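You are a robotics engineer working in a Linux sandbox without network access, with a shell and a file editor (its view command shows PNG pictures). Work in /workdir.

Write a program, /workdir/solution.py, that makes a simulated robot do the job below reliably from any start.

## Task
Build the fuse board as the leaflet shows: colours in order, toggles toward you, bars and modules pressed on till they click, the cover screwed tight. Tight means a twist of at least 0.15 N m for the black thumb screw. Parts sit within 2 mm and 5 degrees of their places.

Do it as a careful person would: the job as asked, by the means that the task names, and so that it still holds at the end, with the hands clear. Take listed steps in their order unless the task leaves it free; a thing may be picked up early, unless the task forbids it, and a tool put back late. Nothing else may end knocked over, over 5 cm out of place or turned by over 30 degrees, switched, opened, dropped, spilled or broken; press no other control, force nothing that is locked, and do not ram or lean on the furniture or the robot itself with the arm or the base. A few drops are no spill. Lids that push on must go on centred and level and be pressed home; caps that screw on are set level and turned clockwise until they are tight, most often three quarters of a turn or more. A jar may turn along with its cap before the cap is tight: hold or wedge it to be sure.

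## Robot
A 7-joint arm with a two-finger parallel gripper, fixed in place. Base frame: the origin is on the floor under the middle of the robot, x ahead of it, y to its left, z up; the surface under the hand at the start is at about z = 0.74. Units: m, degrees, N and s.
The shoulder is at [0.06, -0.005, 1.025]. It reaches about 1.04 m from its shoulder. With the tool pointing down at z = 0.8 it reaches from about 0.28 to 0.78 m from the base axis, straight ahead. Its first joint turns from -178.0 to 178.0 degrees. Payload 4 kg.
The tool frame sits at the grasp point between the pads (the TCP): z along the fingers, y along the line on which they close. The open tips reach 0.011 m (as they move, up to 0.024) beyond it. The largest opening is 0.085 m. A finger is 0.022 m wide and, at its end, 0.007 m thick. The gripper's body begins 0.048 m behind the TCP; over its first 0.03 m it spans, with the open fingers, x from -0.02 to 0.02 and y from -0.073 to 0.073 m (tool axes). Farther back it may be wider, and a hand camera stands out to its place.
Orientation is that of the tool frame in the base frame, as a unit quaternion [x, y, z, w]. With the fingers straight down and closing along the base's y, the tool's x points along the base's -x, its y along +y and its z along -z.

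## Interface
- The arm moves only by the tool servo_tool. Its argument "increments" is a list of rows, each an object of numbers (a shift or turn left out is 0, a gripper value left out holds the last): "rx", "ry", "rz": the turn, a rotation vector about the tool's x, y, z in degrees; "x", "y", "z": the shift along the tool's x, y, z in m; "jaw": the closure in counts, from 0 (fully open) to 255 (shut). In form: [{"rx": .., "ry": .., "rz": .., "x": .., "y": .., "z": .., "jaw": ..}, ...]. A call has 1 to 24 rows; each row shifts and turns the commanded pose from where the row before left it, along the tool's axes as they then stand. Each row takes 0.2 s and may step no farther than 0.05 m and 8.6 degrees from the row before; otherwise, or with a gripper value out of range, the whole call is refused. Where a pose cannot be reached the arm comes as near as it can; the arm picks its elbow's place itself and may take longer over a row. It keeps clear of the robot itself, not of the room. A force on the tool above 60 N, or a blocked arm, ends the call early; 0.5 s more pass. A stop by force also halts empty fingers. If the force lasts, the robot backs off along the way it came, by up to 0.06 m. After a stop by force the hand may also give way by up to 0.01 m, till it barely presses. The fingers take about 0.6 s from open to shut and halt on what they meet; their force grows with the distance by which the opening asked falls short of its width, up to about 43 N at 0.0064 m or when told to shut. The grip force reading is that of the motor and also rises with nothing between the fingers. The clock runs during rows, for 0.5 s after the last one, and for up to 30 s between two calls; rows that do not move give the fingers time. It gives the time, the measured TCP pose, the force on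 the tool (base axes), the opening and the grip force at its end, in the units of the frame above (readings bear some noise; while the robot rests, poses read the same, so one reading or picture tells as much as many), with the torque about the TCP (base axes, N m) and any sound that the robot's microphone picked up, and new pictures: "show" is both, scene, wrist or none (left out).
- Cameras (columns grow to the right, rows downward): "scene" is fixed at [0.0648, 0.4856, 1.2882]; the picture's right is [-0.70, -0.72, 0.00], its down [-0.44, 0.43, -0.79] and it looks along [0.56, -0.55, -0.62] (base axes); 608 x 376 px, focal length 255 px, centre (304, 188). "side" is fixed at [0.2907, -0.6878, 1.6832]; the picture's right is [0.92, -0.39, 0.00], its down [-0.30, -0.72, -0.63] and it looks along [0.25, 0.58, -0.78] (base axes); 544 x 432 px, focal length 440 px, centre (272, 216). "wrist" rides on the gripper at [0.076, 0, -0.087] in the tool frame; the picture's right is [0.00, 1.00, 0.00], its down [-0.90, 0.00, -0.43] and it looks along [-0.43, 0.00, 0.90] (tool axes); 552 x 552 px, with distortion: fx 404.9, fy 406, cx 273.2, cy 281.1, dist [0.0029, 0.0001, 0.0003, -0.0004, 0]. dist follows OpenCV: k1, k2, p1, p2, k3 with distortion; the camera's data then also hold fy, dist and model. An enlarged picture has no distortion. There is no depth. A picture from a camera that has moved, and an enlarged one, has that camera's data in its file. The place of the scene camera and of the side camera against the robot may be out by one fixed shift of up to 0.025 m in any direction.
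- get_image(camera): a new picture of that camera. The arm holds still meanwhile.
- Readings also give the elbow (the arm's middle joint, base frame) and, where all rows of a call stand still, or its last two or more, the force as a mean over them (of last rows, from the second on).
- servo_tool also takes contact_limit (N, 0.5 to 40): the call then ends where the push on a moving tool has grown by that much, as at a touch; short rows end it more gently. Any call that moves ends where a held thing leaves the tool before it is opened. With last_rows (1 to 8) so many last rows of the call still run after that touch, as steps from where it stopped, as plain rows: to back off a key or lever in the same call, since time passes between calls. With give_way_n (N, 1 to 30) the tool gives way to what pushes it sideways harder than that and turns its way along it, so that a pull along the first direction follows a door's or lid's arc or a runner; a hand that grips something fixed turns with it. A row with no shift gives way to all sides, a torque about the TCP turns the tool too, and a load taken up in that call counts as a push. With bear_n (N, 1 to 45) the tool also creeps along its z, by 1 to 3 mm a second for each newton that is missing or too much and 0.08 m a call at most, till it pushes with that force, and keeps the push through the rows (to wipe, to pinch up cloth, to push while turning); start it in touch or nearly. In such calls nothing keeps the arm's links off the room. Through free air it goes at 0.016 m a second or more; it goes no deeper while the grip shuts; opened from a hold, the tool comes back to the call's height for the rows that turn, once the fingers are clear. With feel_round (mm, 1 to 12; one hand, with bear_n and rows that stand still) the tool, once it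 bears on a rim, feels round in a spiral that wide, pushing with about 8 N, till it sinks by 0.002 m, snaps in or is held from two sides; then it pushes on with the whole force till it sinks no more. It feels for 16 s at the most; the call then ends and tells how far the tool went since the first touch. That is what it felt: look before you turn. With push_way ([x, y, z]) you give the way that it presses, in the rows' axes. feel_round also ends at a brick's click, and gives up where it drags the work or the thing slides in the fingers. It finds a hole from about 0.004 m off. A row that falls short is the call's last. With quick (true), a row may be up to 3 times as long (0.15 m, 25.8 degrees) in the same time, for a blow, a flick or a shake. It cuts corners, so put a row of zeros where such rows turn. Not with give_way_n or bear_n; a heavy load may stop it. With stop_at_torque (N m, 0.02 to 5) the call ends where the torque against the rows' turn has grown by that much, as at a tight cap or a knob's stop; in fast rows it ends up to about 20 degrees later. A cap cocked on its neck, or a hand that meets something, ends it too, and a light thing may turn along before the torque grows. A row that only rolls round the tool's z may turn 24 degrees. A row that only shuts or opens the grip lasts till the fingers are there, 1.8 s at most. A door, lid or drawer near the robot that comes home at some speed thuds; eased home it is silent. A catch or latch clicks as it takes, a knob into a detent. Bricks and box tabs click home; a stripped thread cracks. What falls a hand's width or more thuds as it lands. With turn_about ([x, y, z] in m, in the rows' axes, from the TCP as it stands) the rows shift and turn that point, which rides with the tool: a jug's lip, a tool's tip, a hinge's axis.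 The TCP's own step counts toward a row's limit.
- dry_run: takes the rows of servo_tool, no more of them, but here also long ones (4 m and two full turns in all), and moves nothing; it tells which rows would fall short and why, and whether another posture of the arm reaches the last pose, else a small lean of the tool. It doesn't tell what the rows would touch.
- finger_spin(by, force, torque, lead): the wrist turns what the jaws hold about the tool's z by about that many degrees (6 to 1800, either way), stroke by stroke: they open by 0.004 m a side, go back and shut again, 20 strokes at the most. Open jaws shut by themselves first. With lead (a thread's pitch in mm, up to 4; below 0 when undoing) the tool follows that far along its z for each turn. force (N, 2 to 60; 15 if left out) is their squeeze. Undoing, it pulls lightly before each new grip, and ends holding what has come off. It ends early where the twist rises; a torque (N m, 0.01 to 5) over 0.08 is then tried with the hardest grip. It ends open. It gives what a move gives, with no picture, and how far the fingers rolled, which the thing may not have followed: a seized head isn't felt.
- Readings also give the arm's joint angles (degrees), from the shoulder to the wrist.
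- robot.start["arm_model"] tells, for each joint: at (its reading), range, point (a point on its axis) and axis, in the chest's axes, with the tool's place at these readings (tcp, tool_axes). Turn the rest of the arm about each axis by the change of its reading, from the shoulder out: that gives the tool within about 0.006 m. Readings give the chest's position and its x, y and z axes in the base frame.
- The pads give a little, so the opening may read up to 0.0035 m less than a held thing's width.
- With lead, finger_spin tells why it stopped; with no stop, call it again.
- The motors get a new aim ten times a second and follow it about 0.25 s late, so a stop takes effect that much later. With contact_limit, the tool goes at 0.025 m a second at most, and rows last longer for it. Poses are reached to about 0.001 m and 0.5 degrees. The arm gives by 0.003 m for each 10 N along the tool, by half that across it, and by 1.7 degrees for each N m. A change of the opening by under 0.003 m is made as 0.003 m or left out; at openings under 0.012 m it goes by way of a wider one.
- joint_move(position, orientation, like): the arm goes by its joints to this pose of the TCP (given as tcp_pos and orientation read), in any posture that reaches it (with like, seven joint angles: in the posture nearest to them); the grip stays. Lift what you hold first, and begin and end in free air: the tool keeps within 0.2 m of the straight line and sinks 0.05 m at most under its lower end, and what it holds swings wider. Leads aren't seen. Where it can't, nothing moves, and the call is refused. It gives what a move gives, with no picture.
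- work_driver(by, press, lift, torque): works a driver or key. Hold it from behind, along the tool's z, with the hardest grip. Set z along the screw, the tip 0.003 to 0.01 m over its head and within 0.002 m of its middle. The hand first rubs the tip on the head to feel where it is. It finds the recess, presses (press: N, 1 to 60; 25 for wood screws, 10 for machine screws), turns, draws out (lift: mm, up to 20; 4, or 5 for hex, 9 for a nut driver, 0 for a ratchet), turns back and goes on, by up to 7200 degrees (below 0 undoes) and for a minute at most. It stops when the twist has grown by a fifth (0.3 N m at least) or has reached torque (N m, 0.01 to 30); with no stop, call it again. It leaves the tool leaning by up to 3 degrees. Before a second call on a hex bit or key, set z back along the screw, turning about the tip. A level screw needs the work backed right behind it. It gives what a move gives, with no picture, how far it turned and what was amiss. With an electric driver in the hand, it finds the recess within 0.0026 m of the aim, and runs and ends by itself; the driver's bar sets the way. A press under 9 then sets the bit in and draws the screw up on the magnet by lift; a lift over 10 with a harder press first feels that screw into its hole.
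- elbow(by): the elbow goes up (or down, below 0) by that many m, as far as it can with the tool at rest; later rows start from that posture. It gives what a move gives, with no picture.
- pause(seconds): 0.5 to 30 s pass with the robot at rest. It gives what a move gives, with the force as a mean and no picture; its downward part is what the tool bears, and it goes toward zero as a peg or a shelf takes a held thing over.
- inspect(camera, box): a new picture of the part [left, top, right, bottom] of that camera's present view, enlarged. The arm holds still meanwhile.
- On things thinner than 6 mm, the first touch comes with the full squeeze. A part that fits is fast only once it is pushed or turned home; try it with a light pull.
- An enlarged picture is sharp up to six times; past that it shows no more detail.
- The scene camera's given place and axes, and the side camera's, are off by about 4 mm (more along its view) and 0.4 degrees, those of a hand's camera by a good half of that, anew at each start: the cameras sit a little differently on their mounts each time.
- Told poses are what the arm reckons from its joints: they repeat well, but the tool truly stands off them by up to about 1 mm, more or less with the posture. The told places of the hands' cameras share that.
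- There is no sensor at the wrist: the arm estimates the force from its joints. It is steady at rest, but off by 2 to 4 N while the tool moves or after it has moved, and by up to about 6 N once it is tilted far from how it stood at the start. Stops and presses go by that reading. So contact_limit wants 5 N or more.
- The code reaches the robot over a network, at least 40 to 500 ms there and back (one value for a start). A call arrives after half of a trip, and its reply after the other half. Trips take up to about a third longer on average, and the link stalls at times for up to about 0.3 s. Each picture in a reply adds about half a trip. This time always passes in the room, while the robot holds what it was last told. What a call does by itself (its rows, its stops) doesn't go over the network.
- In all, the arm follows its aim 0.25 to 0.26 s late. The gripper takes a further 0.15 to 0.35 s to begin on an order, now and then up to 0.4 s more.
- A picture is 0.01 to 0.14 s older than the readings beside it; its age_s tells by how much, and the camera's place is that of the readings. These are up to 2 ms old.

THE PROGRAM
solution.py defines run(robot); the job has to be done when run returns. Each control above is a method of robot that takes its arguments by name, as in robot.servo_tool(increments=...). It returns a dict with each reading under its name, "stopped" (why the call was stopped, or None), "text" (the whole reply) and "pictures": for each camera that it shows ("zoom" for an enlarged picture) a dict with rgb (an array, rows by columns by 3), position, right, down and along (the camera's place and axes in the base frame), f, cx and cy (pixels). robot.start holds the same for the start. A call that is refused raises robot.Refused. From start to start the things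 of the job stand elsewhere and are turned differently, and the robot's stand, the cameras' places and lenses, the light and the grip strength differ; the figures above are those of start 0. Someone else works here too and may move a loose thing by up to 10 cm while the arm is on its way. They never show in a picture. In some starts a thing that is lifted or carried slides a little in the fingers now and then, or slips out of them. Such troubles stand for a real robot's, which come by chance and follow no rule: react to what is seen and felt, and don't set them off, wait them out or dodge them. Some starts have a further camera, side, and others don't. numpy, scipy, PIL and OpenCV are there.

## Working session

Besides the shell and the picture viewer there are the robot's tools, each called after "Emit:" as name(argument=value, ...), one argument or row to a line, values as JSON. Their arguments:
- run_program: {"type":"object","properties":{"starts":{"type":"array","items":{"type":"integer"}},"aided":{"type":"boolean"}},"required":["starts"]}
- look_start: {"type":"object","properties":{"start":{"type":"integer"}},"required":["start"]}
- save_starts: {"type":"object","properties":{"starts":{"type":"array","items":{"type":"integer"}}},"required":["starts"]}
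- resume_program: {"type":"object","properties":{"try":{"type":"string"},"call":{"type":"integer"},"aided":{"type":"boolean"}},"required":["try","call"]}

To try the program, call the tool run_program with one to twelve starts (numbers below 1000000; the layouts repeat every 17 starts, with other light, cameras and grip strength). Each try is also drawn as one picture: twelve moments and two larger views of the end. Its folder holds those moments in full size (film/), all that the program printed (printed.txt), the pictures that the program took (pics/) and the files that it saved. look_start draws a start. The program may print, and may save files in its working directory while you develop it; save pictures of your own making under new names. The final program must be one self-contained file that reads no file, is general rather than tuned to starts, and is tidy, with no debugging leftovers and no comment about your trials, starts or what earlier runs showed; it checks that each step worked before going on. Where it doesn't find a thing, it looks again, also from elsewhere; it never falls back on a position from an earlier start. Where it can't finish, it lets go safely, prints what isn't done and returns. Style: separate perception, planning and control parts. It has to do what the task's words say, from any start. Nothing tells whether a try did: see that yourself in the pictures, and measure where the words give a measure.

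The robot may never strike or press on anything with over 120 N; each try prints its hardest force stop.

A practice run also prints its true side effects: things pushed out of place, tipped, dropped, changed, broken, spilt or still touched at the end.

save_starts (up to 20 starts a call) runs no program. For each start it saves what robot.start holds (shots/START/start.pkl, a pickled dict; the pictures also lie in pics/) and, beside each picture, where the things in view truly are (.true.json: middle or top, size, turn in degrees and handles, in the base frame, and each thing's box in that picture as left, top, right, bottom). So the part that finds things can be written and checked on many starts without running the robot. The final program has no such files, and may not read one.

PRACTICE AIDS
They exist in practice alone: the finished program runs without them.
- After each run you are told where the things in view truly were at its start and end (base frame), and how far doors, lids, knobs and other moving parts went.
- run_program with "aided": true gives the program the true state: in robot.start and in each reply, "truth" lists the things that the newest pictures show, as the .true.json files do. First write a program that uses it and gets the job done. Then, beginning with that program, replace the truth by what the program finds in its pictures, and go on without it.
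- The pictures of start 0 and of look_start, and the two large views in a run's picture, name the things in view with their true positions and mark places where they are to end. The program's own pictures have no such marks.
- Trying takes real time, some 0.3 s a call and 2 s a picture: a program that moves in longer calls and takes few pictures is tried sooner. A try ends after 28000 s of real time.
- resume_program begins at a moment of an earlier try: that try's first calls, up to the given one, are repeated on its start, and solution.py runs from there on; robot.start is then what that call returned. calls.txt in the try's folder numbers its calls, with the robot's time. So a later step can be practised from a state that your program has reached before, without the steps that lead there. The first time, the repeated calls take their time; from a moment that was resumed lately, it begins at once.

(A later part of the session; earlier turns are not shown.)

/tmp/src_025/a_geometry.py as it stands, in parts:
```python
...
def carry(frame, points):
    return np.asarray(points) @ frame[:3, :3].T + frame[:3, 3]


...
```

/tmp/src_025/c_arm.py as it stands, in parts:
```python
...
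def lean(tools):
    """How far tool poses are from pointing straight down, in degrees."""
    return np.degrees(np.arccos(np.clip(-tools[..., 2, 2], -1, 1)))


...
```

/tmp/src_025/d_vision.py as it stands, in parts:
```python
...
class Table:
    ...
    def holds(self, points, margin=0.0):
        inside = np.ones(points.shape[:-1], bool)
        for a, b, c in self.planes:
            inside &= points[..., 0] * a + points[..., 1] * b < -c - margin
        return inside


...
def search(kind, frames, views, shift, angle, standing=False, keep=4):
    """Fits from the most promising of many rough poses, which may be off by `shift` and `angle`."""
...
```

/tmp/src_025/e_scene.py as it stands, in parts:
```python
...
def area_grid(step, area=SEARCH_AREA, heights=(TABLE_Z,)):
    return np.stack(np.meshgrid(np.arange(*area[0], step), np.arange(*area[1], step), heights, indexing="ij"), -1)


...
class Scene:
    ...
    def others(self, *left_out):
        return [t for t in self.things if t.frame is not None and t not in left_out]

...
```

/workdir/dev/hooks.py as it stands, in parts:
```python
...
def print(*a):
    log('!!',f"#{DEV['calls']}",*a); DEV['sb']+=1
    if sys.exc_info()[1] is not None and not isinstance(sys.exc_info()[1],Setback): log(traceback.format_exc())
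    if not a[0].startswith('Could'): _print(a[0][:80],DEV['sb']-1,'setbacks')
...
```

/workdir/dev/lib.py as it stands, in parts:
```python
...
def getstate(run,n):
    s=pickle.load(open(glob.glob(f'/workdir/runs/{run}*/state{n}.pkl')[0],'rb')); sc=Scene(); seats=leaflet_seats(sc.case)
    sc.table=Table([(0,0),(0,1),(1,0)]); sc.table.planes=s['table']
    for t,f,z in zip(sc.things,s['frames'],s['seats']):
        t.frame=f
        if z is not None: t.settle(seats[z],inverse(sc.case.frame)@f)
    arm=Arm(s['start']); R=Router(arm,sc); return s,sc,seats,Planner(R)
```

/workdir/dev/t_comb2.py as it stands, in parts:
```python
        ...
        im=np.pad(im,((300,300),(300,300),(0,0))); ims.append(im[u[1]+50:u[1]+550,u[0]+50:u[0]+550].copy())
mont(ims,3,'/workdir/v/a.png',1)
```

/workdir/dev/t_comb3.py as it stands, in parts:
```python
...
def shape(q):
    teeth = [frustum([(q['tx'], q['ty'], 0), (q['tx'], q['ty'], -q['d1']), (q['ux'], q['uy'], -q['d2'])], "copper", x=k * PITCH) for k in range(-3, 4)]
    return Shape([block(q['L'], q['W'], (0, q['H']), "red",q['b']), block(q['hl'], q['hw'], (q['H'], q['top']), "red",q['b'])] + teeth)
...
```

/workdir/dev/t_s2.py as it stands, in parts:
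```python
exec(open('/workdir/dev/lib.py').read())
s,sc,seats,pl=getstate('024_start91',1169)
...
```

View /workdir/runs/025_start89/film.png

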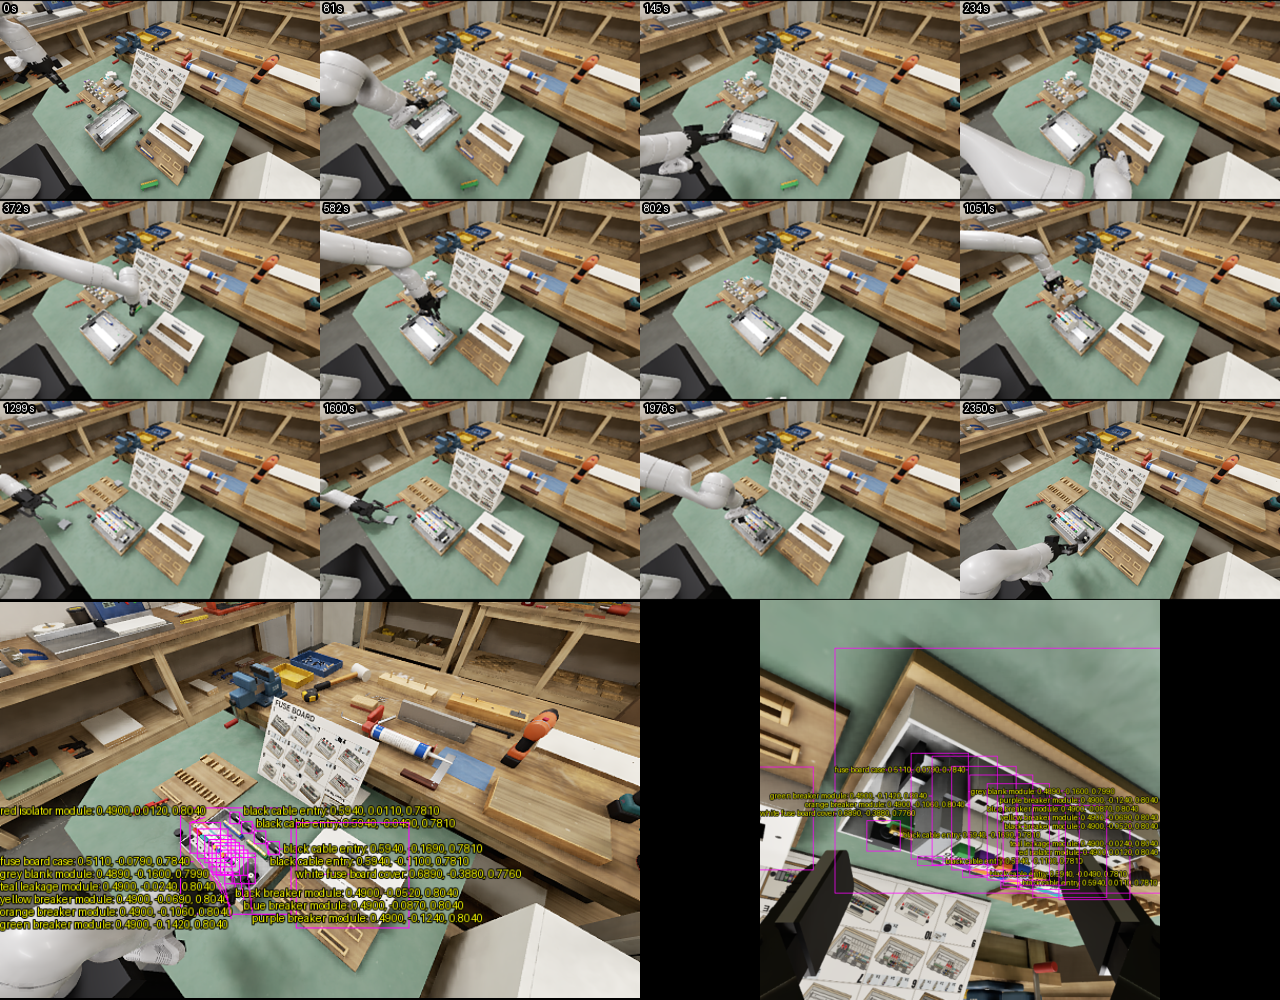

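```bash
cd /workdir; cat src/e_scene.py; cat dev/lib.py; ls runs/025_start89 | head -50
```

```text
# ======================================================================================
# Perception: the scene, and how things are found in it
# ======================================================================================

SEARCH_AREA = ((0.15, 0.98), (-0.75, 0.65))
CONVINCING = 0.62
GRAVE_DOUBT = 3 * MM
WIDE_REACHES = (16, 10, 6, 4, 2.5, 1.5, 0.8, 0.5)
WHOLE_AREA = Table([(x, y) for x in SEARCH_AREA[0] for y in SEARCH_AREA[1]])


def area_grid(step, area=SEARCH_AREA, heights=(TABLE_Z,)):
    return np.stack(np.meshgrid(np.arange(*area[0], step), np.arange(*area[1], step), heights, indexing="ij"), -1)


def mat_map(pictures):
    """Points on the table top, and at which of them the pictures show bare mat."""
    grid = area_grid(0.01)[:, :, 0]
    votes = np.zeros(grid.shape[:2])
    for picture in pictures:
        cells, inside = picture.cells(picture.project(grid)[0])
        inside &= picture.finger_depth.flat[cells] == np.inf
        votes += inside * np.where(picture.shades.flat[cells] == list(SHADES).index("mat"), 1, -1)
    return grid, ndimage.binary_opening(votes > 0, iterations=2)


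def colour_gains(pictures):
    """The gains that undo the camera's exposure and colour cast, going by the mat."""
    mat = np.concatenate([p.small[p.shades == list(SHADES).index("mat")] for p in pictures])
    return MAT_RGB / np.median(mat, 0) if len(mat) > 1000 else np.ones(3)


def pad_kind(opening):
    """The two finger pads as the camera sees them, in the tool frame."""
    tip, face = tip_reach(opening) / MM + 0.4, opening / 2 / MM
    outline = [(s * x - 0.3, tip - z) for s in SIDES for x, z in ((11, 37.5), (11, 3.35), (7.65, 0))]
    solids = [prism(outline, 1, (s * (face + 0.1), s * (face + 6.75)), "steel") for s in SIDES]
    for s in SIDES:
        solids.append(block((10.65, 10.75), (s * (face + 1.65), s * (face + 6.75)), (tip - 37.5, tip - 3.35), "steel"))
        solids[-1].paint = True
    return Kind("pads", Shape(solids, MM))


def camera_correction(picture):
    """Where the camera truly sits against where it is told to, from a picture of the fingers; or None."""
    kind = pad_kind(picture.opening)
    bare = Picture(picture.rgb, picture.frame, picture.focal, picture.centre, picture.tool, None)
    views = [View(bare, [], WHOLE_AREA)]
    slack = np.repeat((3 * MM, 0.004), 3)
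    fits = [Fit(kind, picture.frame @ shift_mm(*offset) @ inverse(picture.frame) @ picture.tool, views, slack,
                picture.frame, (4, 3, 2, 1.2, 0.7, 0.4, 0.4), size_error=0)
            for offset in [(0, 0, 0), *(3 * np.r_[np.eye(3), -np.eye(3)])]]
    best = max(fits, key=lambda fit: fit.support)
    if best.support < 0.45:
        return None
    return inverse(picture.frame) @ picture.tool @ inverse(best.frame) @ picture.frame


def orientations():
    """Turns to try: lying on each face at every heading, and a spread of all others."""
    faces = [np.eye(3), turn(X, 90), turn(X, -90), turn(Y, 90), turn(Y, -90), turn(X, 180)]
    flat = [turn(Z, yaw) @ face for face in faces for yaw in range(0, 360, 12)]
    k = np.arange(700) + 0.5
    inner, outer = np.sqrt(k / 700), np.sqrt(1 - k / 700)
    a, b = 2 * math.pi * k / math.sqrt(2), 2 * math.pi * k / 1.5337512
    spread = Rotation.from_quat(np.c_[inner * np.sin(a), inner * np.cos(a), outer * np.sin(b), outer * np.cos(b)])
    return np.concatenate([flat, spread.as_matrix()])


ORIENTATIONS = orientations()


def marks(kind):
    """What gives a part away: a colour, the size of its patch, and where that lies on the part."""
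    if kind in MODULES:
        return [("white", 0.02, kind.shape.middle), (kind.colour, 0.006, (0, -0.01, 0.073))]
    if kind in BARS:
        return [(kind.colour, 0.012, (0, 0, 0.008))]
    return {BLANK: [("grey", 0.016, kind.shape.middle)], COMB: [("red", 0.012, (0, 0, 0.008))],
            ENTRY: [("black", 0.008, kind.shape.middle)], SCREW: [("black", 0.008, (0, 0, 0.011))]}[kind]


def blobs(views, table, colour, radius, area, count):
    """The places where the views agree on most of a colour that nothing known accounts for."""
    grid = area_grid(0.005, area, TABLE_Z + np.array((8, 16, 24, 34, 46, 60, 76, 90)) * MM).astype(np.float32)
    total, sight = np.zeros((2, *grid.shape[:-1]), np.float32)
    for view in views:
        size = view.picture.size
        news = np.maximum(AGREES[COLOURS.index(colour), view.shades] - view.explained, 0).reshape(size, size)
        reach = 0.35 * radius * view.picture.focal / (view.picture.eye[2] - TABLE_Z)
        news = np.sqrt(cv2.GaussianBlur(news, (0, 0), reach)).ravel()
        cells, seen, _ = view.in_sight(grid)
        total += np.log(news[cells] + 0.1) * seen
        sight += seen
    merit = np.exp((total - 1.2) / (sight + 0.6)) * table.holds(grid[..., :2])
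    places = []
    while len(places) < count and merit.max() > 0.3:
        places.append(grid.reshape(-1, 3)[merit.argmax()].astype(float))
        merit[((grid - places[-1]) ** 2).sum(-1) < (2.2 * radius + 0.005) ** 2] = 0
    return places


def fits_about(kind, place, anchor, views, shift, keep, guesses=()):
    """Fits of a part, turned any way, with its `anchor` near a place. A round one is also tried on either end."""
    def frames(rotations):
        return np.array([pose(place - rotation @ anchor, rotation) for rotation in rotations])

    ends = frames([np.eye(3), turn(X, 180)] if kind.round else [])
    return (search(kind, np.array([*frames(ORIENTATIONS), *guesses]), views, shift, 14, keep=keep)
            + [Fit(kind, frame, views, reaches=WIDE_REACHES[2:]) for frame in ends])


def standing_poses(kind, area, step, yaws, height=TABLE_Z):
    places = area_grid(step, area, (height,)).reshape(-1, 3)
    frames = np.tile(np.eye(4), (len(yaws), len(places), 1, 1))
    for frame, yaw in zip(frames, yaws):
        frame[:, :3, :3], frame[:, :3, 3] = turn(Z, yaw), places - turn(Z, yaw) @ (kind.shape.middle * (1, 1, 0))
    return frames.reshape(-1, 4, 4)


def levelled(frame):
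    """The pose of a large thing that stands flat on the mat at about this place."""
    return pose((*frame[:2, 3], TABLE_Z), turn(Z, heading(frame[:3, 0])))


def around(point, reach):
    return [(value - reach, value + reach) for value in point[:2]]


def best_of(fits):
    return max(fits, key=lambda fit: fit.score, default=None)


def look_alikes(kind):
    """Turns after which a part looks nearly, but not quite, the same."""
    if kind is SCREW:
        return [shift_mm(z=22.5) @ turned(X, 180)]
    turns = {ENTRY: [turn(Y, angle) for angle in (90, 180, 270)], BLANK: [turn(X, 180)]}.get(kind, [])
    turns = [turn(Z, 180)] if kind in MODULES else turns
    return [pose(kind.shape.middle - rotation @ kind.shape.middle, rotation) for rotation in turns]


def plausible(fit, support=0.33):
    return fit is not None and fit.sight > 0.25 and fit.agreement > 0.4 and fit.support > support and fit.marked > 0.3


class Scene:
    """The table and the things on it, as far as they are known."""

    def __init__(self):
        self.table = WHOLE_AREA
        self.case, self.cover, self.comb = Thing(CASE), Thing(COVER), Thing(COMB)
        self.module_tray, self.cover_tray, self.leaflet = Thing(MODULE_TRAY), Thing(COVER_TRAY), Thing(LEAFLET)
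        self.large = [self.case, self.module_tray, self.cover_tray, self.cover, self.leaflet]
        self.parts = [self.comb] + [Thing(kind) for kind in MODULES + BARS + [BLANK] * 2 + [ENTRY] * 4 + [SCREW] * 2]
        self.things = self.large + self.parts
        self.strays = []

    def others(self, *left_out):
        return [t for t in self.things if t.frame is not None and t not in left_out]

    def loose(self, *left_out):
        return [t for t in self.parts if t.frame is not None and t.seat is None and t not in left_out]

    def in_case(self, thing):
        case = self.case.frame
        return case is not None and (abs(carry(inverse(case), thing.middle)[:2]) < (0.14, 0.09)).all()

    def missing(self, things):
        return [t for t in things if t.frame is None and t.seat is None]

    def obstacles(self, *left_out):
        """The boxes of all known things but these, and what is seated in them."""
        return sum((t.boxes for t in self.others(*left_out) + self.strays if not (t.seat and t.seat.base in left_out)),
                   Boxes.none())

    def hidden(self, eye, points, *left_out):
        rays = points - eye
        return self.obstacles(*left_out).crossed(eye, rays, np.ones(len(rays))).any(1)

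    def views(self, pictures, *left_out):
        return [View(picture, self.others(*left_out), self.table) for picture in pictures]

    def whole(self, thing, pictures):
        """A thing and what is seated in it as one kind, and the views in which to fit that."""
        parts = [t for t in self.things if t.seat and t.seat.base is thing and t.kind is not SCREW]
        return assembly(thing, *parts), self.views(pictures, thing, *parts)

    def take_stock(self, pictures, area=SEARCH_AREA):
        """Looks for every thing that has no known place: the large ones, those in nests, then the rest."""
        for thing in self.missing(self.large):
            self._accept(thing, self._find_in_nest(thing, pictures) or self._find_large(thing, pictures, area), 0.25)
        for thing in self.missing(self.parts):
            self._accept(thing, self._find_in_nest(thing, pictures))
        for support, count in ((0.42, 2), (0.33, 4)):
            for thing in self.missing(self.parts):
                if thing.kind not in (SCREW, ENTRY):
                    self._accept(thing, self._find_part(thing, pictures, area, count), support)
            self._find_black_parts(pictures, area, support)

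    def review(self, pictures, area):
        """Takes stock afresh of what is missing, and of what the pictures do not show where it was."""
        doubted = {}
        for thing in self.others():
            if thing.seat is None and sum(picture.shows(thing.middle) for picture in pictures) > 1:
                large, (kind, views) = thing in self.large, self.whole(thing, pictures)
                fit = Fit(kind, thing.frame, views, (STANDING if large else FREE) / 5)
                if fit.sight > 0.8 and not plausible(fit, 0.25 if large else 0.4):
                    doubted[thing], thing.frame = thing.frame, None
        self.take_stock(pictures, area)
        for thing in self.missing(doubted):
            thing.frame = doubted[thing]

    @staticmethod
    def _accept(thing, fit, support=0.33):
        if plausible(fit, support):
            thing.frame, thing.doubt = fit.frame, 2 * MM if fit.support > 0.55 else GRAVE_DOUBT

    def can_rest(self, thing, frame):
        """Whether a thing could lie there: not in the air, in the table or within something else."""
        corners = carry(frame, thing.shape.hull)
        lowest, middle = corners[:, 2].min() - TABLE_Z, carry(frame, thing.shape.middle)
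        inner = carry(frame, thing.shape.filling)
        buried = sum(other.shape.holds(carry(inverse(other.frame), inner)).mean() for other in self.others(thing)
                     if np.linalg.norm(other.middle - middle) < other.shape.radius + thing.shape.radius)
        touching = thing.shape.boxes.clearance(frame, self.obstacles(thing))[0] < 6 * MM
        return lowest > -6 * MM and buried < 0.15 and (lowest < 0.03 or touching) and self.table.holds(middle[:2])

    def likeliest(self, thing, fits):
        return next((fit for fit in sorted(fits, key=lambda fit: -fit.score) if self.can_rest(thing, fit.frame)), None)

    def refine(self, thing, pictures):
        """Fits a thing afresh in close pictures of where it was last seen; None if it is not there."""
        kind, views = self.whole(thing, pictures)
        if thing in self.large:
            fits = [Fit(kind, thing.frame, views), Fit(kind, thing.frame, views, reaches=WIDE_REACHES)]
            fit = self.likeliest(thing, [fit for fit in fits if plausible(fit, 0.4)])
            if fit is None or kind is COVER or angle_between(fit.frame[:3, 2], Z) > 1.5:
                return fit
            return Fit(kind, levelled(fit.frame), views, STANDING)
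        fit = Fit(kind, thing.frame, views)
        if not plausible(fit, CONVINCING):
            shift = 0.004 + 0.08 * kind.shape.radius
            others = fits_about(kind, thing.middle, kind.shape.middle, views, shift, 4, [thing.frame])
            fit = self.likeliest(thing, [fit] + others)
        if fit is not None:
            fit = self.likeliest(thing, [fit] + [Fit(kind, fit.frame @ twin, views) for twin in look_alikes(kind)])
        return fit if plausible(fit, 0.42) or (plausible(fit) and fit.agreement > 0.75 and fit.news > 0.55) else None

    def in_hand(self, hold, picture):
        """Fits a held thing, which may have turned between the pads or slid; None if it does not show."""
        kind, views = hold.thing.kind, self.views([picture], hold.thing)
        down = -picture.tool[2, :3]
        pads = picture.tool @ pose(hold.pivot, turn(Y, math.degrees(math.atan2(down[0], down[2]))))
        fit = Fit(kind, picture.tool @ hold.frame, views, IN_HAND, pads)
        if not plausible(fit, 0.56):
            moves = np.array(list(itertools.product(range(-12, 13, 2), range(-12, 21, 2), range(-40, 41, 5))))
            frames = pads @ np.array([shift_mm(x, 0, z) @ turned(Y, angle) for x, z, angle in moves])
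            frames, odds = frames @ inverse(pads) @ picture.tool @ hold.frame, abs(moves) @ (0.03, 0.005, 0.004)
            likeliest = distinct(kind, frames, likeness(kind, frames, views, 96, 1.5 * MM) - odds, 8, 2 * MM)
            others = [(Fit(kind, frames[k], views, IN_HAND, pads), 0.12 + odds[k]) for k in likeliest]
            fit = max([(fit, 0)] + others, key=lambda pair: pair[0].score - pair[1])[0]
        return fit if fit.support > 0.3 and fit.agreement > 0.3 else None

    def locate(self, base, pictures, about, doubt):
        """Fits a thing together with what is seated in it, close to where it is thought to be."""
        (kind, views), doubt = self.whole(base, pictures), max(doubt / MM, 0.8)
        return Fit(kind, base.frame, views, UNMOVED * doubt, about, (2 * doubt, 1.5 * doubt, 0.8, 0.5))

    def touch_up(self, pictures, *left_out):
        """Improves the poses of the other parts that these pictures happen to show well."""
        for thing in self.loose(*left_out):
            if sum(picture.shows(thing.middle) for picture in pictures) > 1:
                fit = Fit(thing.kind, thing.frame, self.views(pictures, thing), FREE / 5)
                if plausible(fit, CONVINCING) and fit.sight > 0.8:
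                    thing.frame = fit.frame

    def nests(self, kind):
        """The poses in which the trays hold things of a kind."""
        if kind in MODULES or kind is BLANK:
            tray = self.module_tray
            spots = [shift_mm(x, y, 9) @ turned(Z, yaw) for x, y, _ in MODULE_NESTS for yaw in (0, 180)]
        else:
            tray = self.cover_tray
            spots = {ENTRY: [shift_mm(x, 0, 9) for x in ENTRY_NESTS], COVER: [shift_mm(0, 133, 9)]}.get(kind, [])
        return [] if tray.frame is None else [tray.frame @ spot for spot in spots]

    def is_nested(self, thing):
        return any(gap(thing.frame, nest)[0] < 4 * MM for nest in self.nests(thing.kind))

    def _find_in_nest(self, thing, pictures):
        kind, frames = thing.kind, np.array(self.nests(thing.kind))
        if not len(frames):
            return None
        views = self.views(pictures, thing)
        best = np.argsort(-likeness(kind, frames, views, Aspects.COUNT, 2 * MM))[:2]
        fit = self.likeliest(thing, [Fit(kind, frame, views, NESTED) for frame in frames[best]])
        return fit if plausible(fit, 0.42) and fit.marked > 0.45 and fit.news > 0.15 else None

    def _find_large(self, thing, pictures, area):
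        kind, views = self.whole(thing, pictures)
        yaws = (-100, -90, -80) if kind is LEAFLET else range(0, 360, 15)
        frames = standing_poses(kind, area, 0.04, yaws)
        if kind is not LEAFLET:
            frames = frames[self.table.holds(frames[:, :2, 3], 0.05)]
        fits = search(kind, frames, views, 0.02, 8, standing=True, keep=3)
        if kind is LEAFLET:
            likeliest = distinct(kind, frames, likeness(kind, frames, views, 96, 0.012), 14, 0.03)
            fits += [Fit(kind, frame, views, STANDING, reaches=WIDE_REACHES) for frame in frames[likeliest]]
        half_turn = pose(kind.shape.middle) @ turned(Z, 180) @ pose(-kind.shape.middle)
        if kind is not LEAFLET:
            fits.append(Fit(kind, best_of(fits).frame @ half_turn, views, STANDING))
        return Fit(kind, best_of(fits).frame, views, FREE if kind is COVER else STANDING)

    def _find_part(self, thing, pictures, area, count):
        kind, views = thing.kind, self.views(pictures, thing)
        fits = []
        for colour, radius, anchor in marks(kind):
            for place in blobs(views, self.table, colour, radius, area, count):
                fits += fits_about(kind, place, anchor, views, radius * 0.6, 3)
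        return self.likeliest(thing, [fit for fit in fits if plausible(fit)])

    def _find_black_parts(self, pictures, area, support):
        """Screws and entries look much alike: each dark spot goes to the kind that fits it better."""
        missing = [t for t in self.missing(self.parts) if t.kind in (SCREW, ENTRY)]
        if not missing:
            return
        views, fits = self.views(pictures), []
        for place in blobs(views, self.table, "black", 0.008, area, len(missing) + 2):
            for kind in (SCREW, ENTRY):
                fits += fits_about(kind, place, marks(kind)[0][2], views, 0.005, 2)
        for fit in sorted(fits, key=lambda fit: -fit.score):
            thing = next((t for t in missing if t.kind is fit.kind and t.frame is None), None)
            middle = carry(fit.frame, fit.kind.shape.middle)
            if thing is not None and self.can_rest(thing, fit.frame) and all(
                    np.linalg.norm(t.middle - middle) > 0.016 for t in missing if t.frame is not None):
                self._accept(thing, fit, support)
import sys,glob,time,pickle,os; sys.path.insert(0,'/workdir/dev')
os.environ['OMP_NUM_THREADS']=os.environ['OPENBLAS_NUM_THREADS']='1'
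for _f in sorted(glob.glob('/workdir/src/*.py')): exec(compile(open(_f).read(),_f,'exec'))
from mont import load,mont
cv2.setNumThreads(1)
np.set_printoptions(precision=2,suppress=True,linewidth=170)
def told(p):
    U,_,W=np.linalg.svd(np.c_[p['right'],p['down'],p['along']]); return pose(p['position'],U@W)
def mount(S): return untwist(np.mean([twist(inverse(p['tool'])@told(p)) for p in S if 'tool' in p],0))
def pic(p,M,C=np.eye(4),gains=1.0): return Picture(p['rgb'],told(p)@C,p['f'],(p['cx']-.5,p['cy']-.5),told(p)@inverse(M),p['width'],gains)
def overlay(p,items,sc=1,view=None,im=None):
    im=cv2.resize(p.rgb if im is None else im,None,fx=sc,fy=sc,interpolation=cv2.INTER_CUBIC)
    for k,T in items:
        i,_=visible_edges(k.shape,carry(inverse(T),p.eye)); P=carry(T,k.shape.edge_points[i])
        if view is not None: P=P[view.in_sight(P)[1]]
        for u in (p.project(P)[0]+.5)*sc-.5:
            if abs(u).max()<5000: cv2.circle(im,tuple((u*16).round().astype(int)),12,(255,0,255),-1,cv2.LINE_AA,4)
    return im
def shade_im(p): return cv2.resize(np.array([v[0] for v in SHADES.values()],np.uint8)[p.shades],None,fx=2,fy=2,interpolation=cv2.INTER_NEAREST)
def ypr(T): return np.r_[T[:3,3]*1000,Rotation.from_matrix(T[:3,:3]).as_euler('ZYX',degrees=True)].round(1)
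def getp(run,n):
    d=pickle.load(open(glob.glob(f'/workdir/runs/{run}*/p/{n}.pkl')[0],'rb')); p=Picture(cv2.imdecode(d['png'],1),*d['args']); sc=Scene()
    for t,f in zip(sc.things,d['frames']): t.frame=f
    sc.table=Table([(0,0),(0,1),(1,0)]); sc.table.planes=d['table']; p.d=d; return p,sc
def getstate(run,n):
    s=pickle.load(open(glob.glob(f'/workdir/runs/{run}*/state{n}.pkl')[0],'rb')); sc=Scene(); seats=leaflet_seats(sc.case)
    sc.table=Table([(0,0),(0,1),(1,0)]); sc.table.planes=s['table']
    for t,f,z in zip(sc.things,s['frames'],s['seats']):
        t.frame=f
        if z is not None: t.settle(seats[z],inverse(sc.case.frame)@f)
    arm=Arm(s['start']); R=Router(arm,sc); return s,sc,seats,Planner(R)
calls.txt
film
film.png
log.txt
p
pics
printed.txt
solution.py
state0.pkl
state146.pkl
state202.pkl
state232.pkl
state26.pkl
state263.pkl
state292.pkl
state319.pkl
state347.pkl
state425.pkl
state455.pkl
state487.pkl
state516.pkl
state544.pkl
state572.pkl
state603.pkl
state633.pkl
state715.pkl
state93.pkl
```

```bash
cd /workdir; grep -n "class Table" -A22 src/d_vision.py; cat > /tmp/t1.py <<'EOF'
exec(open('/workdir/dev/lib.py').read())
ims=[]
for run in ['025_start87','025_start88','025_start89','025_start99','025_start100','025_start101','025_start102','025_start103']:
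    n=sorted(int(f.split('state')[-1][:-4]) for f in glob.glob(f'/workdir/runs/{run}/state*.pkl'))
    s,sc,seats,P=getstate(run,n[8])
    g=area_grid(0.002,((0.0,1.0),(-0.8,0.7)))[:,:,0]
    m=sc.table.holds(g[...,:2])
    im=np.where(m[...,None],(120,170,130),(30,30,30)).astype(np.uint8)[::-1,::-1].copy()
    def px(p): return (int((0.7-p[1])/0.002),int((1.0-p[0])/0.002))
    for t in sc.others():
        h=cv2.convexHull(np.array([px(p) for p in carry(t.frame,t.shape.hull)]))
        cv2.polylines(im,[h],True,(255,255,255),1)
    for r in (0.32,0.44,0.55): cv2.circle(im,px((0.06,0)),int(r/0.002),(255,200,0),1)
    cv2.rectangle(im,px((0.32,-0.52)),px((0.70,0.53)),(255,0,0),1)
    cv2.putText(im,run,(10,20),0,0.6,(255,255,255))
    ims.append(cv2.resize(im,None,fx=0.6,fy=0.6,interpolation=cv2.INTER_AREA))
    print(run,sc.table.planes.shape)
cv2.imwrite('/workdir/v/a.png',np.vstack([np.hstack(ims[:4]),np.hstack(ims[4:])])[...,::-1])
EOF
python /tmp/t1.py
```

```text
225:class Table:
226-    """The outline of the mat, as half planes."""
227-
228-    def __init__(self, corners):
229-        self.planes = ConvexHull(corners).equations
230-
231-    def holds(self, points, margin=0.0):
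232-        inside = np.ones(points.shape[:-1], bool)
233-        for a, b, c in self.planes:
234-            inside &= points[..., 0] * a + points[..., 1] * b < -c - margin
235-        return inside
236-
237-
238-def visible_edges(shape, eye):
239-    """The edge points of a shape that show from an eye in its frame, and which are on its outline."""
240-    facing = np.einsum("nki,ni->nk", shape.edge_normals, unit(eye - shape.edge_points))
241-    outline = facing[:, 0] * facing[:, 1] < 0
242-    chosen = np.flatnonzero(np.where(shape.edge_sharp, facing.max(1) > 0.05, outline))
243-    chosen = chosen[~shape.hides(eye, shape.edge_points[chosen])]
244-    return chosen, outline[chosen]
245-
246-
247-class Aspects:
025_start87 (17, 3)
025_start88 (14, 3)
025_start89 (19, 3)
025_start99 (21, 3)
025_start100 (20, 3)
025_start101 (15, 3)
025_start102 (19, 3)
025_start103 (15, 3)
```

View /workdir/v/a.png

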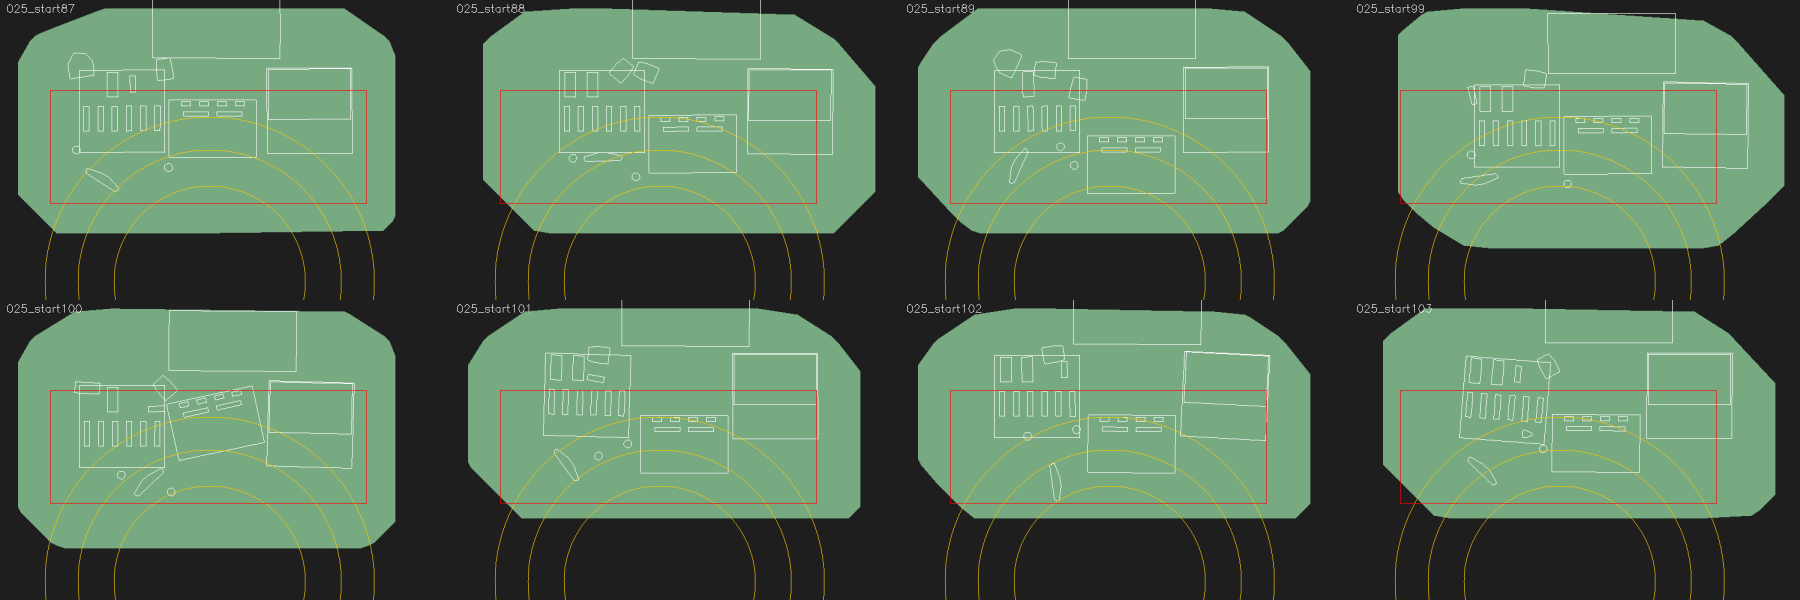

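```bash
cd /workdir; grep -h " put_down" runs/02[345]_start*/log.txt | grep -v "740. -90.   0.   0.\]" | python -c "
import sys,re,numpy as np,collections
c=collections.Counter()
for l in sys.stdin:
    m=re.search(r'\[(.*?)\] lean(\d+)',l); v=[float(x) for x in m.group(1).split()]
    c[(int(round(v[0]/40)*40),int(round(v[1]/120)*120))]+=1
xs=sorted({k[0] for k in c},reverse=True); ys=sorted({k[1] for k in c},reverse=True)
print('     ',*['%5d'%y for y in ys])
for x in xs: print('%5d'%x,*['%5d'%c[(x,y)] for y in ys])
"; cat dev/t_plan.py; cat src/c_arm.py
```

```text
        480   360   240   120     0  -120  -240  -360  -480
  680     0     0     0     0    18     1     0     0     0
  640     0     0     0     0     3     0     0     0     0
  600     2     0     0     0     2     0     0     0     0
  560     4     0     0     0     0     2     0     0     0
  520     2     0     0     0     0     5     0     0     0
  480    10     0     0     0     0     0     0     0     0
  440     5     0     0     0     0     0     0     0     0
  400     2     0     0     2     2     6     0     2     0
  360     5    11     6     4     6     3     1     7    10
  320     1     4     3     5     9     3    12    15    19
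  280     0     1     4     0     2     0     0     2     1
exec(open('/workdir/dev/lib.py').read())
def scene(st):
    sc=Scene(); F=pickle.load(open(f'/workdir/dev/frames/frames{st}.pkl','rb'))
    for t,f in zip(sc.things,F):
        t.frame=f
        if t.kind is SCREW and f is not None:
            t.frame=f@shift_mm(0,0,-4.3)
            if f[2,2]<-0.5: t.frame=pose((*f[:2,3],0.7533))
    sc.table=Table([(0.26,-0.7),(0.26,0.55),(1,0.55),(1,-0.7)]); return sc
def desc(T): v=polar(T); return f'r{v[1]:.2f} l{lean(T):.0f} o{math.degrees(v[5]):.0f}'
if __name__=='__main__':
  start=pickle.load(open('/workdir/shots/0/start.pkl','rb')); arm=Arm(start)
  for st in eval(sys.argv[1]):
    sc=scene(st); ro=Router(arm,sc); pl=Planner(ro); t0=time.time()
    pc=pl.case_place(); print(st%17,'case',ypr(sc.case.frame)[[0,1,3]],'->',pc is not None and ypr(pc)[[0,1,3]],round(time.time()-t0,1)); sc.case.frame=sc.case.frame if pc is None else pc
    for seat in leaflet_seats(sc.case):
        if seat.kind is MODULES[0]:
            pc=pl.case_place()
            if pc is not None: print('  again',ypr(pc)[[0,1,3]]); sc.case.frame=pc
        th=next(t for t in sc.things if t.kind is seat.kind and not t.seat); line=''; t0=time.time(); n=0
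        if th.frame is None: th.seat=seat; continue
        line=f'{th.kind.name[:9]} {(th.middle[:2]*1000).round().astype(int)} t{angle_between(th.frame[:3,2],Z):.0f}: '
        fr,fh=pl.outlook(th,seat); odd=False
        for n in range(5):
            g=pl.choose_grip(th,fh)
            if g is None:
                bl=pl.blocker(th,seat)
                if bl is None: line+='NO GRIP'; n=9; break
                g=pl.choose_grip(bl,pl.rest_costs(bl,grips_of(bl.kind)).min(0)); bl.frame=pl.any_rest(Hold(bl,inverse(g.frames[0]),g.widths[0])); line+=f'(aside {bl.kind.name}) '; fr,fh=pl.outlook(th,seat); continue
            line+=f'[w{g.widths[0]*1000:.0f} c{g.costs[0]:.1f} {desc(th.frame@g.frames[0])}'
            h=Hold(th,inverse(g.frames[0]),g.widths[0]); s,f=pl.destination(h,seat,fr)
            if f is None: line+='NO DEST'; n=9; break
            if s: f=s.base.frame@f
            line+=f' > {"seat" if s is seat else "stand" if s else "mat"} {desc(f@g.frames[0])}] '; th.frame=f
            if s is seat: odd=lean(f@g.frames[0])>20; break
        th.settle(seat,seat.place)
        want=sys.argv[2] if len(sys.argv)>2 else None
        if (want and (want=='all' or any(w in th.kind.name for w in want.split(',')) and (n>0 or odd))) or n>2: print('   ',line,round(time.time()-t0,1))


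# ======================================================================================
# The robot's own body: gripper outline and arm kinematics
# ======================================================================================

FULL_OPENING = 85.3 * MM
PAD_HALF_WIDTH = 11 * MM


def tip_reach(opening):
    """How far the finger tips stand out beyond the TCP at this opening."""
    return math.sqrt((57.5 * MM) ** 2 - (opening / 2 - 5.7 * MM) ** 2) - 33.1 * MM


def finger_boxes(opening):
    """Both fingers with their links, in the tool frame."""
    face, tip = opening / 2 / MM, tip_reach(opening) / MM
    rows = []
    for side in (-1, 1):
        rows += [((0, side * (face + 4), tip - 19), 0, (11, 4, 19)),
                 ((0, side * (face + 10.5), tip - 22), 0, (7.5, 3, 19)),
                 ((0, side * (face + 16.6), tip - 29), side * 20.5, (9, 6, 24)),
                 ((0, side * (face + 16), tip - 49), 0, (17, 16, 10)),
                 ((0, side * (face + 77) / 2, (tip - 150) / 2), 0, (20, (71 - face) / 2, (tip + 38) / 2))]
    return boxes_from(rows)


def boxes_from(rows):
    return Boxes(np.array([r[0] for r in rows], float) * MM, np.array([turn(X, r[1]) for r in rows]),
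                 np.array([r[2] for r in rows], float) * MM)


PALM_BOXES = boxes_from([((0, 0, -74), 0, (20, 45, 26)),
                         ((0, 0, -120), 0, (39, 40, 24)),
                         ((-45, 0, -103), 0, (11, 18, 20)),
                         ((80, 0, -97), 0, (20, 22, 20)),
                         ((50, 0, -115), 0, (16, 12, 12)),
                         ((55, 0, -150), 0, (23, 46, 14)),
                         ((0, 0, -205), 0, (46, 46, 62)),
                         ((0, 0, -310), 0, (62, 62, 52))])


@functools.lru_cache(maxsize=None)
def hand_boxes(opening):
    return finger_boxes(opening) + PALM_BOXES


def lean(tools):
    """How far tool poses are from pointing straight down, in degrees."""
    return np.degrees(np.arccos(np.clip(-tools[..., 2, 2], -1, 1)))


class Arm:
    """Closed-form kinematics of the arm, near enough to judge reach and to choose a posture."""

    SWIVELS = np.radians(np.arange(-60, 61, 10))
    MARGINS = (6, 6, 6, 3, 30, 4, 12)

    def __init__(self, start):
        model = start["arm_model"]
        points = np.array(model["point"]) + start["chest position"]
        self.shoulder = points[1]
        self.upper = np.linalg.norm(points[3] - points[1])
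        self.fore = np.linalg.norm(points[5] - points[3])
        self.hand = np.linalg.norm(np.array(model["tcp"]) - model["point"][5])
        self.limits = np.array(model["range"])
        chain = np.eye(3)
        for angle, axis in zip(model["at"], (Z, Y, -Z, Y, -Z, Y, -Z)):
            chain = chain @ turn(axis, angle)
        self.flange = chain.T @ np.array(model["tool_axes"]).T

    def _wrist(self, frames):
        """Where the wrist is from the shoulder, and how far."""
        wrist = frames[:, :3, 3] - self.hand * frames[:, :3, 2] - self.shoulder
        return wrist, np.linalg.norm(wrist, axis=1)

    def bend(self, frames):
        """The least angle between tool and forearm, wherever the elbow is. The wrist winds up where it passes zero."""
        wrist, span = self._wrist(frames)
        cosines = ((frames[:, :3, 2] * unit(wrist)).sum(1),
                   (span ** 2 + self.fore ** 2 - self.upper ** 2) / (2 * span * self.fore))
        tool, forearm = np.degrees(np.arccos(np.clip(cosines, -1, 1)))
        return tool - forearm

    def postures(self, frames):
        """For each tool pose, the best joint angles and their strain; the strain is inf out of reach."""
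        frames = np.asarray(frames).reshape(-1, 4, 4)
        wrist, span = self._wrist(frames)
        spare, bend = self.upper + self.fore - span, self.bend(frames)
        line = unit(wrist)
        across = unit(np.cross(Z, line))
        along = np.minimum((self.upper ** 2 - self.fore ** 2 + span ** 2) / (2 * span), self.upper)
        out = np.sqrt(self.upper ** 2 - along ** 2)
        elbow = (along[:, None] * line)[:, None] + out[:, None, None] * (
            np.cos(self.SWIVELS)[:, None] * np.cross(line, across)[:, None]
            + np.sin(self.SWIVELS)[:, None] * across[:, None])
        q1, q2, first = self._swing(unit(elbow))
        q3, q4, second = self._swing(np.einsum("fsji,fsj->fsi", first, unit(wrist[:, None] - elbow)))
        rest = (first @ second).swapaxes(-1, -2) @ (frames[:, None, :3, :3] @ self.flange.T)
        q5, q6, third = self._swing(rest[..., 2])
        roll = third.swapaxes(-1, -2) @ rest
        q7 = np.arctan2(roll[..., 1, 0], roll[..., 0, 0])
        joints = np.degrees(np.stack([q1, q2, -q3, q4, -q5, q6, -q7], -1))
        leaning_back = abs(joints[..., 2:3]) > 90
        joints = np.where(leaning_back, wrap(joints * (1, -1, 1, 1, 1, 1, 1) + (180, 0, 180, 0, 0, 0, 0)), joints)
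        room = np.minimum(joints - self.limits[:, 0], self.limits[:, 1] - joints)
        strain = ((np.maximum(1 - room / (30, 20, 30, 15, 60, 15, 50), 0) ** 2).sum(-1) * 2
                  + (joints[..., 2] / 90) ** 2 * 0.5 + self.SWIVELS ** 2 * 1.2)
        best = np.arange(len(frames)), (strain + 100 * (room < self.MARGINS).any(-1)).argmin(1)
        strain = strain[best] + np.maximum(1 - spare / 0.04, 0) ** 2 + 1.5 * np.maximum((25 - bend) / 17, 0) ** 2
        out_of_reach = (room[best] < self.MARGINS).any(-1) | (spare < 0.006) | (bend < -15)
        return joints[best], np.where(out_of_reach, np.inf, strain)

    def strain(self, frames):
        return self.postures(frames)[1]

    @staticmethod
    def _swing(direction):
        """The turns about z and then y that take z onto the direction, and their rotation."""
        about_z = np.arctan2(direction[..., 1], direction[..., 0])
        about_y = np.arccos(np.clip(direction[..., 2], -1, 1))
        side = np.stack([-np.sin(about_z), np.cos(about_z), 0 * about_z], -1)
        return about_z, about_y, np.stack([np.cross(side, direction), side, direction], -1)
```

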